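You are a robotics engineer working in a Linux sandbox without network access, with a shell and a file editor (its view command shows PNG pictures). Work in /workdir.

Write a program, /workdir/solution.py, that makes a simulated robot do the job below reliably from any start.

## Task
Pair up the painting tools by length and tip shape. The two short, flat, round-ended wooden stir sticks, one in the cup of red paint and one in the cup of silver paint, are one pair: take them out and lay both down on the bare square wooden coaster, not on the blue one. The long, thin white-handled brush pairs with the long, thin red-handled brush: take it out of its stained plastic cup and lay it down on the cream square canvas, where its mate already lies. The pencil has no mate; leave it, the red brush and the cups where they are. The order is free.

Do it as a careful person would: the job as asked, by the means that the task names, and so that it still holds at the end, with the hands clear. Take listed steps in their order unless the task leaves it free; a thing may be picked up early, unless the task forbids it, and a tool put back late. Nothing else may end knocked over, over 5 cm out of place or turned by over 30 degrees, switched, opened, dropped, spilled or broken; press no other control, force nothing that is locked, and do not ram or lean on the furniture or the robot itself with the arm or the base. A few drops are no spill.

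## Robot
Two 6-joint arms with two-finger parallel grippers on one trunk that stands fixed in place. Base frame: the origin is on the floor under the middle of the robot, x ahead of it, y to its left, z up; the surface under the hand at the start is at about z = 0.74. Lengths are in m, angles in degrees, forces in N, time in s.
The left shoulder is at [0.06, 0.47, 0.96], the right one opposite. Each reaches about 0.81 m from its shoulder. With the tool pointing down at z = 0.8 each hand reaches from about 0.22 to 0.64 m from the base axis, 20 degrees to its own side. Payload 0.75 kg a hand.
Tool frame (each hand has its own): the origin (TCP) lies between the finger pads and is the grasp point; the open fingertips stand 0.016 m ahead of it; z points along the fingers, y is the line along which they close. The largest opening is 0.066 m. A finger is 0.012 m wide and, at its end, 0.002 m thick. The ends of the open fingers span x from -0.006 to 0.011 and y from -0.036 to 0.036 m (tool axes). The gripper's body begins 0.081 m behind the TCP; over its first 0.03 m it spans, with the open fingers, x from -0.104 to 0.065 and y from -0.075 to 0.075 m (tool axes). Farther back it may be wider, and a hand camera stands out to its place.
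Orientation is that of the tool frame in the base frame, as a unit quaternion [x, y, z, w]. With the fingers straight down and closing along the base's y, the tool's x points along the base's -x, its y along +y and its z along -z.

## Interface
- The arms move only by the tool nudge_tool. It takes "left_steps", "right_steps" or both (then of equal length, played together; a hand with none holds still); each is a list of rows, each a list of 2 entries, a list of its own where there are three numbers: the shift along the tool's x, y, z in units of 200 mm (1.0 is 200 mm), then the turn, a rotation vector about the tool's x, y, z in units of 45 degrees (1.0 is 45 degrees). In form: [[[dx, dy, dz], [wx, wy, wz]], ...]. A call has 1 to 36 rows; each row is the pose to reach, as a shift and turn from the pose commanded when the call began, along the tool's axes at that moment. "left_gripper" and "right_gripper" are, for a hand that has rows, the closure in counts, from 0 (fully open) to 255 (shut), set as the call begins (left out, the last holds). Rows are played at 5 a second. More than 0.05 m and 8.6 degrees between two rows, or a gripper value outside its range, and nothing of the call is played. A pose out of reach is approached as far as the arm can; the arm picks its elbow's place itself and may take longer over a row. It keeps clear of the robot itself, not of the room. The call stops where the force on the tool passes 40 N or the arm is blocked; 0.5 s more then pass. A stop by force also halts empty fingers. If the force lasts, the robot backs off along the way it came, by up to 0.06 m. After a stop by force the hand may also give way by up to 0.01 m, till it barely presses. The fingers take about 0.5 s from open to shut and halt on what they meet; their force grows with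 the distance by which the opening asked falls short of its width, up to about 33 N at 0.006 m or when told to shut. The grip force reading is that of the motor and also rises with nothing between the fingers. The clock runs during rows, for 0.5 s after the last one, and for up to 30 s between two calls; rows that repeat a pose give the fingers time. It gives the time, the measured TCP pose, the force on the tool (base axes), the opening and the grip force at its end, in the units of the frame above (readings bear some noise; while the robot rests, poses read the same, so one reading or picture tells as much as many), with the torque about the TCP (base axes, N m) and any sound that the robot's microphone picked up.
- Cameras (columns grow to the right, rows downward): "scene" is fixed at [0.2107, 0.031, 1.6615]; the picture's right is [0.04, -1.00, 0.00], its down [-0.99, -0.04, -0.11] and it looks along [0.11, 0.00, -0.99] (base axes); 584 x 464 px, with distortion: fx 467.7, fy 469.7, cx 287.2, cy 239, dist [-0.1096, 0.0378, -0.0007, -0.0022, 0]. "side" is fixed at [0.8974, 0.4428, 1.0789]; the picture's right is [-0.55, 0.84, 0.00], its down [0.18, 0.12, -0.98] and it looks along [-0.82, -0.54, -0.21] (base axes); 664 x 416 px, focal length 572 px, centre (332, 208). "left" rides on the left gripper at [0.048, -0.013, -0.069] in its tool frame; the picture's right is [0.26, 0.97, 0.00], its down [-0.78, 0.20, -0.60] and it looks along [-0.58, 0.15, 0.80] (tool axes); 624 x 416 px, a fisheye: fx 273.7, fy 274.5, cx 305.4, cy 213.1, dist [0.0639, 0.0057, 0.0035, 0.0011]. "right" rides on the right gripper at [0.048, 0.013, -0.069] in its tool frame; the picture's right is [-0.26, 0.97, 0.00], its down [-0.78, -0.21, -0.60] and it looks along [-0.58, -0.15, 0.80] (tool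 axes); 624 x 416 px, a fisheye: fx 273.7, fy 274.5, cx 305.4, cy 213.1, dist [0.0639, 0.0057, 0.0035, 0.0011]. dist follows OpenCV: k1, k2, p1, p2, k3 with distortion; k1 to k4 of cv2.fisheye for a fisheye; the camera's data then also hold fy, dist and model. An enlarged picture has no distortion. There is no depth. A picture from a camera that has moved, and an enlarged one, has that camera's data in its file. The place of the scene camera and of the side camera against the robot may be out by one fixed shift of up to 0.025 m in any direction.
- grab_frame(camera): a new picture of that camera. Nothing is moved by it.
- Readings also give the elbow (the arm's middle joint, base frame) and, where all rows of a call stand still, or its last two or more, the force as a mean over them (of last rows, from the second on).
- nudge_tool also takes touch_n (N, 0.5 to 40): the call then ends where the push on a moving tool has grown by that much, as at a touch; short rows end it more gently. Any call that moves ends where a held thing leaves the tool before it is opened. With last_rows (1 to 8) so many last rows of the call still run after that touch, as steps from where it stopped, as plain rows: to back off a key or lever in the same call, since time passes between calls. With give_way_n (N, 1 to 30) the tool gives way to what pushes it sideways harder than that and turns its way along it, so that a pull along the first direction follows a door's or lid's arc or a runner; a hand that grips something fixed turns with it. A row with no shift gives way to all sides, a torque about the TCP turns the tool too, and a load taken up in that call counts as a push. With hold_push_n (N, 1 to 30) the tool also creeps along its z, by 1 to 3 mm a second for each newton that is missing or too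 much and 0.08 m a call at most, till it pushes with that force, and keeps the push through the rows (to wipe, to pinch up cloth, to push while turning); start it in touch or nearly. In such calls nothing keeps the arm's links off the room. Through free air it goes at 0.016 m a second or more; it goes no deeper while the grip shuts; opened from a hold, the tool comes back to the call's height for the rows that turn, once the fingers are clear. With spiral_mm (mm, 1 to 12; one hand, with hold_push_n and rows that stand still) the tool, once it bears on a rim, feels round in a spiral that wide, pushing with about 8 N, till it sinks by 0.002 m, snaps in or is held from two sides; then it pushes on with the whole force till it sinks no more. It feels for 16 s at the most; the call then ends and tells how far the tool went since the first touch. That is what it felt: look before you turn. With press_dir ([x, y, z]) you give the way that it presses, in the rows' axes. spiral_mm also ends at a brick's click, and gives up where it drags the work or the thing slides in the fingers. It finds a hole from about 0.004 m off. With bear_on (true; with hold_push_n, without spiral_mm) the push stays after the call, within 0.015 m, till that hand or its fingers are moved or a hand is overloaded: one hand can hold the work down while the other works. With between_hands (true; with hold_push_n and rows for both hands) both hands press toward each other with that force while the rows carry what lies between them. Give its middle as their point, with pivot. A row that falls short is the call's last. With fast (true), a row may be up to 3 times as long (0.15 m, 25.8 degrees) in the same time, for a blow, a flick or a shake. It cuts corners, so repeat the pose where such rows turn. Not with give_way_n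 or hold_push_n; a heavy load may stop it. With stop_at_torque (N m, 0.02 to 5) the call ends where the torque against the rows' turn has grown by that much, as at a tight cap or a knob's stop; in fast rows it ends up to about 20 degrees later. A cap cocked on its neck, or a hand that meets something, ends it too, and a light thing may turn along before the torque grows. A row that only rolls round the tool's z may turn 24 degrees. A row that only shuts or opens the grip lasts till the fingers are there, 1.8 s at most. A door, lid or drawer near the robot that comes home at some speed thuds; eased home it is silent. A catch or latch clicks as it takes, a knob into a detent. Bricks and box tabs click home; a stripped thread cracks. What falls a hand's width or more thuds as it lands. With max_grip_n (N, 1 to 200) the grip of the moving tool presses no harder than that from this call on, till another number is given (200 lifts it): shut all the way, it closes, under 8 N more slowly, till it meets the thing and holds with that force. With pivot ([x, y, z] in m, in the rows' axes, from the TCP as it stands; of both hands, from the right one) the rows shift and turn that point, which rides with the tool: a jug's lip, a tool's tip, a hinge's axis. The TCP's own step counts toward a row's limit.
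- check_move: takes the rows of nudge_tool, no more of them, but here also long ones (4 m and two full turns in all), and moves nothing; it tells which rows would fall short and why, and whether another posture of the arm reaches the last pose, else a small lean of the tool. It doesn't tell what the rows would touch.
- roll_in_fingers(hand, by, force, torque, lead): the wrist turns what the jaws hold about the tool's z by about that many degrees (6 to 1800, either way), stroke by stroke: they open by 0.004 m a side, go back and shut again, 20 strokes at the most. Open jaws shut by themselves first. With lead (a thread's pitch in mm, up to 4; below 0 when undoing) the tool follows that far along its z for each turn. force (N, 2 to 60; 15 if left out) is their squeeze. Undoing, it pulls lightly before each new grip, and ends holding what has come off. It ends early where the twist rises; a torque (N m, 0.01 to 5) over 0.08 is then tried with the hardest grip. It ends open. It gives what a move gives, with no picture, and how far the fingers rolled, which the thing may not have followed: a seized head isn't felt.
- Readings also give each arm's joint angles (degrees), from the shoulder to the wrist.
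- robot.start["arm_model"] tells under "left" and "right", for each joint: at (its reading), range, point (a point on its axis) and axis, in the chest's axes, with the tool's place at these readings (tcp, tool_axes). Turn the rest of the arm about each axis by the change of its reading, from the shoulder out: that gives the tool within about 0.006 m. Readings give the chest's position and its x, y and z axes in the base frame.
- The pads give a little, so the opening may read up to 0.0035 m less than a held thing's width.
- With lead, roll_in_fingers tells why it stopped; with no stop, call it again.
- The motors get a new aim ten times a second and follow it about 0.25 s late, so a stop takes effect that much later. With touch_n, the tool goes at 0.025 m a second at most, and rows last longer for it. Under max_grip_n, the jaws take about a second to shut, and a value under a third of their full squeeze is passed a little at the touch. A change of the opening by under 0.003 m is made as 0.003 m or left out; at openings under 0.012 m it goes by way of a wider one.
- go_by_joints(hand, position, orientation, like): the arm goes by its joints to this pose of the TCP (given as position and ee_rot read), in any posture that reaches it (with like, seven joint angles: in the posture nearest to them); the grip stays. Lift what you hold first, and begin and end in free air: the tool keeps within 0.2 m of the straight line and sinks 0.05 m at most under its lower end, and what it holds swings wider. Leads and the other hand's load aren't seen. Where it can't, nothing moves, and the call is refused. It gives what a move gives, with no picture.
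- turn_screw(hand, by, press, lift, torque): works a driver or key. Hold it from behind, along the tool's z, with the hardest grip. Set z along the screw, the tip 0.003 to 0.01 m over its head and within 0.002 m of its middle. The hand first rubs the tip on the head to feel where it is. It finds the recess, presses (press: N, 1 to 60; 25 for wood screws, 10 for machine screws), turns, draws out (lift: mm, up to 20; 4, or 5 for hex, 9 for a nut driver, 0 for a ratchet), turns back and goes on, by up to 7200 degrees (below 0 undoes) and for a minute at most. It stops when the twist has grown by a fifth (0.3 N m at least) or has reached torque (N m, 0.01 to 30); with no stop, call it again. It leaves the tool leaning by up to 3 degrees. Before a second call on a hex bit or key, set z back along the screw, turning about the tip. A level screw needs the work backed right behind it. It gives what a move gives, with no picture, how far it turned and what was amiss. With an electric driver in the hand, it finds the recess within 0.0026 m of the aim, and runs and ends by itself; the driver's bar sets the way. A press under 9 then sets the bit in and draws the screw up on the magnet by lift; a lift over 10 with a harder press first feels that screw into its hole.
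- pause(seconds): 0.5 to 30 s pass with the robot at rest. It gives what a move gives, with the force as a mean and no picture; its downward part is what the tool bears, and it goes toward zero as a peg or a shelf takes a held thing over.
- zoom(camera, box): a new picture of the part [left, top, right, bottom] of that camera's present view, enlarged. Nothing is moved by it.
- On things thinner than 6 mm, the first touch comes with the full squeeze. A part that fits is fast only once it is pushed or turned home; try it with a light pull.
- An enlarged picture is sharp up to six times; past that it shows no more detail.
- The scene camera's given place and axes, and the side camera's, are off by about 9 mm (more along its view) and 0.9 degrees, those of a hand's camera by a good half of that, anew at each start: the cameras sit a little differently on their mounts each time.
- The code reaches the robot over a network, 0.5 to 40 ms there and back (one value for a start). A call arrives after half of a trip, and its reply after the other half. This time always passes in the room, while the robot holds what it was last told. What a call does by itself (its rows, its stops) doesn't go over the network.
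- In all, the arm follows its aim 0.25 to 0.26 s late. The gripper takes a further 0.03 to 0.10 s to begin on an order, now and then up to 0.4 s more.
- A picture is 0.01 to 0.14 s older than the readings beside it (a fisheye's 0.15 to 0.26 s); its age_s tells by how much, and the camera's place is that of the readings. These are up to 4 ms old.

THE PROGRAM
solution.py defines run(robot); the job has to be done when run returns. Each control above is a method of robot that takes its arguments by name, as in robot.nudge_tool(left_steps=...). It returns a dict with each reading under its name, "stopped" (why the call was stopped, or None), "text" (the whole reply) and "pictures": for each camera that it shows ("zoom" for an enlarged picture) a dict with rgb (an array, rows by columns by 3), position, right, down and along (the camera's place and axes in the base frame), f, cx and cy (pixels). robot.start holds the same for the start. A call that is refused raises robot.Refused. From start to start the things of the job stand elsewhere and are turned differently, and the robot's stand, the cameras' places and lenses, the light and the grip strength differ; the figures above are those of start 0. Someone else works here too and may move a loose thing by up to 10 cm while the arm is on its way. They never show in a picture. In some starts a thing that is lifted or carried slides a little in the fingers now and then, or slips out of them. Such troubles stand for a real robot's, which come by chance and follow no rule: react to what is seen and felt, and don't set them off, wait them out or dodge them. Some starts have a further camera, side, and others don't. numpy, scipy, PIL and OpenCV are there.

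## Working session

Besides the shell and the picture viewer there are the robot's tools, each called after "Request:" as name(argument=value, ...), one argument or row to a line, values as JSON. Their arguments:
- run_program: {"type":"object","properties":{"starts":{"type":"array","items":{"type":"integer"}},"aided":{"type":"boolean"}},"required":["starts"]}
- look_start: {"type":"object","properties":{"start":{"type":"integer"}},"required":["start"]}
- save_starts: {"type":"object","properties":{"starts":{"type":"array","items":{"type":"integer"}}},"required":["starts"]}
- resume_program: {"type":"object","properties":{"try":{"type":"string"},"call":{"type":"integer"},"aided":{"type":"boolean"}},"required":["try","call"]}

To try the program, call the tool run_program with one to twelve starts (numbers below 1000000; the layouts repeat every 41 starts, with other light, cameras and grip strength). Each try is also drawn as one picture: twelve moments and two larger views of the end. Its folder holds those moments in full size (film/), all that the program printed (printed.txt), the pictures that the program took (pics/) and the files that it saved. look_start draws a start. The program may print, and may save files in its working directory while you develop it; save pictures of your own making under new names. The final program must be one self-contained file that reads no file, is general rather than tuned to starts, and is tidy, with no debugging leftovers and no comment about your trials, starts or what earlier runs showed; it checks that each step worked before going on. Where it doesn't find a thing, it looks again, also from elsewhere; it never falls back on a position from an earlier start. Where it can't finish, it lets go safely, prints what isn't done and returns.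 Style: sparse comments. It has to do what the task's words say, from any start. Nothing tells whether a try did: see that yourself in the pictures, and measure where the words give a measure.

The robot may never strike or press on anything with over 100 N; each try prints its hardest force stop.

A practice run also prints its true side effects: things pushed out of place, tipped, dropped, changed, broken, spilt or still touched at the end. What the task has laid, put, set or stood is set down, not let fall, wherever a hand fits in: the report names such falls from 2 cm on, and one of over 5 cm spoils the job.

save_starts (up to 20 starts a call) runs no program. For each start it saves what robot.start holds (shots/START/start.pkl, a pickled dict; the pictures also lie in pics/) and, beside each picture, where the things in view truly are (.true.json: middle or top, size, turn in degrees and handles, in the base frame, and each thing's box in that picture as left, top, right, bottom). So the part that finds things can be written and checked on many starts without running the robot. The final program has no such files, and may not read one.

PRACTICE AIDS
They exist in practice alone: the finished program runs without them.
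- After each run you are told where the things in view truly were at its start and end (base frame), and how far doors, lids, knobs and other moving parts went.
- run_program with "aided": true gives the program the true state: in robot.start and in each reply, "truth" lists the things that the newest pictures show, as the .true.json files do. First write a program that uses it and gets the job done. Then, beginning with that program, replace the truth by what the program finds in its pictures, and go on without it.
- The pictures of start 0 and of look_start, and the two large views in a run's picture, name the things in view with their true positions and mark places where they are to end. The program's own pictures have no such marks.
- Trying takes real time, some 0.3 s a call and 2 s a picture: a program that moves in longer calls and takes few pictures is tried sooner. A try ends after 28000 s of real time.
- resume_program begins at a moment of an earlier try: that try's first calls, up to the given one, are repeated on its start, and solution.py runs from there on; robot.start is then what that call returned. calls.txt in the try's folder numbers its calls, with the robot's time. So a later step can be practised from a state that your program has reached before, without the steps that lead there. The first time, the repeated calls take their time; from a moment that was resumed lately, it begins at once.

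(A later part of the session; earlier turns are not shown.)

```bash
cd /workdir; cat dev/job.py; cat dev/dbg.py; cat dev/build.sh
```

```text
class Interrupted(Exception):
    pass


class Hand:
    def __init__(self, robot, name):
        start = robot.start
        self.robot, self.name, self.side = robot, name, 1 if name == "left" else -1
        self.reach = Reach(start["arm_model"][name], np.array(start["chest position"]))
        self.read(start)
        self.aim = (self.p, self.axes)
        self.hold, self.parked = None, False
        self.camera = HandCamera(robot, self)

    def read(self, reply):
        self.p = np.array(reply[self.name + "_position"], float)
        self.axes = Rotation.from_quat(reply[self.name + "_ee_rot"]).as_matrix()
        self.gap = reply[self.name + "_finger_gap"]

    def play(self, poses, gap=None, **options):
        self.parked = False
        if gap is not None:
            options[self.name + "_gripper"] = int(round(255 * (1 - gap / OPEN)))
        for first in range(0, len(poses), 36):
            part, (p0, axes0) = poses[first:first + 36], self.aim
            rows = [[(axes0.T @ (p - p0) / 0.2).tolist(), (turn_vector(axes0.T @ axes) / (np.pi / 4)).tolist()]
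                    for p, axes in part]
            try:
                reply = self.robot.nudge_tool(**{self.name + "_steps": rows}, **options)
            except self.robot.Refused as why:
                raise Interrupted(why) from None
            self.read(reply)
            self.aim = part[-1]
            LOG('  move', self.name, len(rows), self.p, (self.p - self.aim[0]) * 1e3, np.degrees(np.linalg.norm(turn_vector(self.axes.T @ self.aim[1]))), self.gap, reply[self.name + '_force'], reply['stopped'], reply['time_s'])
            if reply["stopped"] or np.linalg.norm(self.aim[0] - self.p) > 0.04:
                self.aim = (self.p, self.axes)
            if self.hold and self.gap < 0.002:
                self.hold = None
                raise Interrupted("it slipped out of the fingers")
            if reply["stopped"]:
                raise Interrupted(reply["stopped"])

    def route(self, waypoints, step, start=None):
        poses = [start or self.aim]
        for p, axes in waypoints:
            poses += self.reach.path(*poses[-1], p, axes, step)
        return poses[1:] + poses[-1:]

    def go(self, *waypoints, step=0.03, **options):
        self.play(self.route(waypoints, step), **options)

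    def fingers(self, gap, rows=3, **options):
        self.play([self.aim] * rows, gap=gap, **options)

    def offset(self, p, axes):
        """The pose to command so that the trailing arm comes to rest at this one."""
        lag = self.aim[0] - self.p
        return p + unit(lag) * min(np.linalg.norm(lag), 0.025), axes @ self.axes.T @ self.aim[1]

    def settle(self, p, axes, within, tries=3):
        for _ in range(tries):
            self.go(self.offset(p, axes), step=0.015)
            if np.linalg.norm(self.p - p) < within:
                break

    def rise(self, shift):
        """Friction holds the arm back when it starts upward, so it is asked again for what it lacks."""
        goal = self.p + shift
        self.go((self.aim[0] + shift, self.aim[1]), step=0.012)
        if goal[2] - self.p[2] > 0.005:
            self.go((self.aim[0] + UP * (goal[2] - self.p[2]), self.aim[1]), step=0.012)

    def sink(self, p, axes):
        """Goes down to p, and a little further until the surface holds the fingertips up."""
        target, axes = self.offset(p, axes)
        for extra in (0.003, 0.009, 0.015):
            self.go((target - UP * extra, axes), step=0.005)
            if self.p[2] > p[2] - extra + 0.005:
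                break

    def travel(self, p, axes, height=0.94, **options):
        (p0, axes0), level = self.aim, max(p[2], height)
        self.go((np.r_[p0[:2], max(p0[2], height)], axes0), (np.r_[p[:2], level], axes), (p, axes), step=0.04, **options)

    def park(self):
        """Out of the fixed camera's view of the table; low if there is something to drop."""
        if self.parked:
            return
        if self.hold:
            self.travel(*self.hold.laying(np.array([0.33, 0.5 * self.side, 0.86]), 0.0 if self.hold.angle > 0 else 180.0, 0.0), 0.9)
        else:
            self.travel(np.array([0.27, 0.58 * self.side, 1.05]), tool_axes(0, 0), 0.97, gap=OPEN)
            if np.linalg.norm(self.p - self.aim[0]) > 0.015:
                self.aim = (self.p, self.axes)
        self.parked = True


class Job:
    def __init__(self, robot):
        self.hands = [Hand(robot, name) for name in ("right", "left")]
        self.scene = Camera(robot, "scene")
        self.layout = Layout()
        self.shifts, self.cups = [], {}
        self.tries = dict.fromkeys(TOOLS, 0)
        self.handled = set()

    def viewpoints(self):
        """The fixed camera, then the free hands' cameras from above the table."""
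        for hand in self.hands:
            hand.park()
        yield self.scene
        yield self.scene
        for x, y in ((0.42, 0.08), (0.3, 0.22)):
            for hand in self.hands:
                if not hand.hold:
                    hand.travel(np.array([x, y * hand.side, 0.97]), tool_axes(-15 * hand.side, -10))
                    hand.camera.calibrate()
                    yield hand.camera
                    hand.park()

    def survey(self):
        layout, held = Layout(), [hand.hold.tool for hand in self.hands if hand.hold]
        wanted = [tool for tool in TOOLS if tool not in held]
        for camera in self.viewpoints():
            frame, close_ups = camera.frame(), {}
            KEEP('survey', None)
            cups = find_cups(frame)
            if not len(layout.busy):
                layout.busy, layout.bulky = find_clutter(frame)
            layout.cups += [place for value, place, _ in cups if value > 0.45]
            for surface in (COASTER, CANVAS):
                if surface not in layout.squares or any(t.goal is surface and t not in layout.rods for t in wanted):
                    found = find_square(camera, frame, surface)
                    if found:
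                        close_ups[surface] = found
                        layout.squares[surface] = found[0]
            for tool in wanted:
                rod = layout.rods.get(tool)
                if not rod and tool in self.handled and tool.goal in close_ups:
                    rod = find_laid(*close_ups[tool.goal], tool)
                rod = rod or find_standing(camera, cups, tool) or find_lying(camera, frame, tool, layout.squares.values())
                if rod:
                    layout.rods[tool] = rod
                    if rod.standing:
                        self.cups[tool] = rod.rim
            if all(tool.goal in layout.squares for tool in held) and (held or all(map(layout.knows, wanted))):
                break
        layout.cups += self.cups.values()
        self.layout = layout
        for hand in self.hands:
            hand.park()
        SURVEY(self)

    def register(self, mapped, measured):
        """Moves the map, and the fixed camera with it, to where a hand has found a thing."""
        self.shifts.append(self.scene.shift + (measured - mapped) * [1, 1, 0])
        by = np.median(self.shifts, 0) - self.scene.shift
        self.scene.shift = self.scene.shift + by
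        self.cups = {tool: rim + by for tool, rim in self.cups.items()}
        self.layout.shift(by)
        LOG('register', (measured - mapped) * 1e3, self.scene.shift * 1e3)

    def plan(self, tool, options=None):
        layout = self.layout
        terrain, square = Terrain(layout, tool), layout.squares[tool.goal]
        options = options or grips(self.hands, terrain, layout.rods[tool])
        company = layout.company(tool)
        mates = [other for other in TOOLS if other is not tool and other.goal is tool.goal and not layout.done(other)]
        if not mates or len(company):
            return best_plan(terrain, options, lanes(tool, square, company, False))
        mate = mates[0]
        mate_terrain = Terrain(layout, mate)
        mate_options = grips(self.hands, mate_terrain, layout.rods[mate]) if mate in layout.rods else []

        def afterwards(spot, azimuth):
            opposite = [(0.0, 2 * square.centre - spot, azimuth + flip) for flip in (0, 180)]
            plan = best_plan(mate_terrain, mate_options, opposite)
            return min(plan.cost, 12.0) if plan else 12.0

        return best_plan(terrain, options, lanes(tool, square, company, True), afterwards)

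    def sight(self, hand, rod, spread, angle, border):
        edges = hand.camera.close_up(rod.extent(), border)
        KEEP('sight ' + rod.tool.name, hand)
        seen, support = locate_rod(edges, rod, spread, angle)
        return seen if support > 0.45 and seen.likeness(edges) > 0.4 else None

    def fetch(self, plan):
        """Closes in on a tool, looking again at each stage, and grips it. Gives it as last seen."""
        hand, hold = plan.hand, plan.hold
        mapped = self.layout.rods[hold.tool]
        p, axes = hold.hand_for(mapped)
        hand.travel(p - axes[:, 2] * STAND_OFF, axes, gap=OPEN)
        hand.camera.calibrate()
        rod = self.sight(hand, mapped, [0.017, 0.017, 0.008 if mapped.standing else 0.012], 4.0, 0.03)
        if not rod:
            raise Interrupted("it is not where it was seen")
        self.register(*((mapped.rim, rod.rim) if rod.standing else (mapped.middle, rod.middle)))
        for back in (0.04, 0.0) if rod.standing else (0.045, 0.02):
            p, axes = hold.hand_for(rod)
            hand.settle(p - axes[:, 2] * back, axes, 0.01 if back > 0.03 else 0.003, tries=2)
            seen = self.sight(hand, rod, [0.004] * 3, 1.5, 0.01)
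            if not seen and back > 0.03:
                raise Interrupted("it is not where it was seen")
            rod = seen or rod
        p = rod.at(hold.station) - axes[:, 2] * hold.depth
        if not rod.standing:
            hand.fingers(NARROW)
            hand.settle(p + UP * 0.012, axes, 0.003, tries=2)
            hand.sink(p, axes)
        elif np.linalg.norm(p - hand.p) > 0.003:
            hand.settle(p, axes, 0.0025)
        self.handled.add(hold.tool)
        hand.fingers(0.0, rows=7, max_grip_n=15)
        if not 0.003 < hand.gap < 0.013:
            raise Interrupted("the fingers missed it")
        hand.hold = Hold.of(rod, hand.p, hand.axes)
        LOG('gripped', hand.gap, hand.hold.station, hand.hold.angle, hand.hold.depth)
        del self.layout.rods[hold.tool]
        return rod

    def carry(self, plan):
        """Takes the held tool to just over its place, no higher than needed."""
        hand, hold, terrain = plan.hand, plan.hand.hold, Terrain(self.layout, plan.hold.tool)
        p, axes = hold.laying(plan.spot, plan.azimuth, plan.dip)
        hover, lag = p + UP * (HOVER + 0.0012 * plan.dip), hand.aim[0] - hand.p
        for level in hover[2] + np.arange(0.0, 0.13, 0.015):
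            first, rest = np.r_[hand.p[:2], max(hand.p[2], level)], [(np.r_[p[:2], level], axes), (hover, axes)]
            poses = hand.route([(first, hand.axes)] + rest, 0.015, (hand.p, hand.axes))
            points = np.vstack([np.vstack([hold.rod_in(q, a).spine(), q + np.vstack([HAND_BODY, FINGER_ENDS]) @ a.T])
                                for q, a in poses[1:]])
            if terrain.room(points) > 0.013:
                break
        LOG('carry level', level - hover[2], terrain.room(points))
        hand.go((first + lag, hand.aim[1]), *rest, step=0.025)

    def set_down(self, plan, level=np.eye(3)):
        hand = plan.hand
        p, axes = hand.hold.laying(plan.spot, plan.azimuth, plan.dip)
        axes = level.T @ axes
        hand.settle(p + UP * 0.014, axes, 0.004, tries=2)
        hand.sink(p, axes)
        LOG('down', (hand.p - p) * 1e3, plan.spot, plan.azimuth)
        TRUTH('down', plan)
        hand.hold = None
        hand.fingers(NARROW, rows=4)
        hand.rise(UP * 0.05)

    def deliver(self, hand):
        """One try at laying the held tool in its place. Looks the table over again if the place has moved."""
        tool = hand.hold.tool
        if tool.goal not in self.layout.squares:
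            return False
        plan = self.plan(tool, [(0.0, hand, hand.hold)])
        if not plan:
            return False
        LOG('PLAN lay', tool.name, plan.spot, plan.azimuth, plan.dip, plan.cost)
        self.carry(plan)
        mapped = self.layout.squares[tool.goal]
        square, level = (refind_coaster if tool.goal is COASTER else refind_canvas)(hand.camera, mapped) or (None, None)
        KEEP('hover ' + tool.name, hand)
        TRUTH('hover', plan)
        if square:
            turned = wrap(bearing(square.axes[:, 0]) - bearing(mapped.axes[:, 0]))
            LOG('refound', (square.centre - mapped.centre) * 1e3, turned)
        if not square or np.linalg.norm(square.centre - mapped.centre) > 0.035 or abs(turned) > 15:
            if not self.confirmed:
                self.survey()
                again = self.layout.squares.get(tool.goal)
                self.confirmed = again is not None and np.linalg.norm(again.centre - mapped.centre) < 0.008
                return True
        if square:
            self.register(mapped.centre, square.centre)
            self.set_down(plan._replace(spot=square.place(mapped.local(plan.spot)), azimuth=plan.azimuth + turned), level)
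        else:
            self.set_down(plan)
        return True

    def put_aside(self, hand):
        """Lays the held tool on a clear part of the table, where both hands may reach it."""
        tool, layout = hand.hold.tool, self.layout
        taken = cKDTree(np.vstack([layout.busy] + [square.spread(1.0, 30) for square in layout.squares.values()])[:, :2])
        places = []
        for spot in lattice(np.arange(0.3, 0.6, 0.03), np.arange(-0.45, 0.46, 0.03), (TABLE,)):
            for azimuth in range(0, 360, 30):
                gap = taken.query(Rod.through(tool, spot, azimuth, 0.0).spine()[:, :2])[0].min()
                places.append((4 * np.linalg.norm(spot[:2] - [0.4, 0.0]) + 9 * ramp(gap, 0.03, 0.0), spot, azimuth))
        plan = best_plan(Terrain(layout, tool), [(0.0, hand, hand.hold)], sorted(places, key=lambda place: place[0]))
        if plan:
            self.carry(plan)
            self.set_down(plan)

    def move(self, plan):
        hand, tool = plan.hand, plan.hold.tool
        self.confirmed = False
        steps = [lambda: hand.rise(way_out(self.fetch(plan)))]
        steps += [lambda: self.deliver(hand)] * 5 + [lambda: self.put_aside(hand)] * 2
        for step in steps:
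            try:
                step()
            except Interrupted as why:
                print(f"{tool.name}: {why}")
                self.back_off(hand)
            if not hand.hold:
                break

    def back_off(self, hand):
        try:
            if not hand.hold:
                hand.fingers(max(hand.gap, NARROW))
            hand.rise(UP * 0.03)
        except Interrupted as why:
            print(f"{hand.name} hand: {why}")

    def next_plan(self):
        for tool in TOOLS:
            if self.layout.knows(tool) and not self.layout.done(tool) and self.tries[tool] < 5:
                plan = self.plan(tool)
                if plan:
                    LOG('PLAN', tool.name, plan.hand.name, plan.hold.angle, plan.hold.station, plan.spot, plan.azimuth, plan.dip, plan.cost)
                    self.tries[tool] += 1
                    return plan
        return None

    def work(self):
        while True:
            self.survey()
            plan = self.next_plan()
            if not plan:
                break
            self.move(plan)
        for tool in TOOLS:
            if not self.layout.done(tool):
                print(f"Not done: the {tool.name} is not seen lying on the {tool.goal.name}.")


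def run(robot):
    Job(robot).work()


import pickle, time, os
np.set_printoptions(precision=3, suppress=True, linewidth=200)
_LOG, _KEPT, _TRUTH, _ROBOT = [], [], {}, []
_NAMES = {'white brush': 'art brush', 'silver stir stick': 'silver stir stick', 'red stir stick': 'red stir stick', 'wooden coaster': 'square coaster', 'canvas': 'stretched canvas'}


def LOG(*a):
    _LOG.append(' '.join(str(np.round(x, 4)) if isinstance(x, (float, np.floating)) else str(x) for x in a))


def KEEP(tag, hand):
    _KEPT[-1].update(tag=tag, hand=hand and hand.name, p=hand and hand.p, axes=hand and hand.axes, gap=hand and hand.gap, mount=hand and hand.camera.mount)


def SURVEY(job):
    L = job.layout
    for k, v in list(L.squares.items()) + list(L.rods.items()):
        c = v.centre if isinstance(v, Square) else v.middle
        t = _TRUTH.get(_NAMES[k.name])
        LOG('SEEN', k.name, c, round(bearing(v.axes[:, 0])), getattr(v, 'standing', ''), isinstance(v, Rod) and L.done(k), *(('err', (c - t['centre']) * 1e3, t['yaw'], t['tilt']) if t else ()))


def TRUTH(tag, plan):
    if _TRUTH:
        _ROBOT[0].grab_frame(camera='scene')
        hand = plan.hand; t = _TRUTH[_NAMES[plan.hold.tool.name]]; rod = hand.hold.rod_in(hand.p, hand.axes)
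        LOG('TRUTH', tag, t['centre'], t['yaw'], t['tilt'], t.get('foot_top_z'), 'exp', rod.middle, round(bearing(rod.axes[:, 0]) - 90), round(np.degrees(np.arccos(-rod.axes[2, 0]))), 'goal', _TRUTH[_NAMES[plan.hold.tool.goal.name]]['centre'])


class _Spy:
    def __init__(s, robot):
        s._r = robot; s.start = robot.start; s.Refused = robot.Refused; s.n = 0; s.read = robot.start
    def __getattr__(s, name):
        def call(**kw):
            r = getattr(s._r, name)(**kw); s.n += 1
            for t in r.get('truth') or []: _TRUTH[t['name']] = t
            if 'left_position' in r: s.read = r
            if r.get('stopped') or 'sound' in r.get('text', '') or 'short' in r.get('text', ''): _LOG.append('TEXT ' + ' | '.join(l for l in r['text'].split('\n') if not l.startswith(('left_', 'right_', 'chest', 'time_s')))[:600])
            for c, p in (r.get('pictures') or {}).items():
                _KEPT.append(dict(pic=p, cam=kw.get('camera'), zoom=name == 'zoom', n=s.n, tag='', truth=dict(_TRUTH), read={k: v for k, v in s.read.items() if k not in ('pictures', 'truth', 'text', 'arm_model')}))
                _LOG.append(f'  pic {len(_KEPT) - 1} call {s.n} {name} {kw}')
            return r
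        return call


_run = run


def run(robot):
    try:
        _ROBOT.append(_Spy(robot))
        _run(_ROBOT[0])
    finally:
        open('log.txt', 'w').write('\n'.join(_LOG) + '\n')
        pickle.dump(_KEPT, open('log.pkl', 'wb'))
#!/bin/bash
# build.sh dev [extra.py]  |  build.sh final
cd /workdir
if [ "$1" = final ]; then cat dev/{geom,fit,find,plan,job}.py | grep -vE '^\s*(LOG|KEEP|SURVEY|TRUTH)\(' > solution.py
else cat dev/{geom,fit,find,plan,job}.py $2 dev/dbg.py > solution.py; fi
python3 -m py_compile solution.py && wc -l solution.py; rm -rf __pycache__
```

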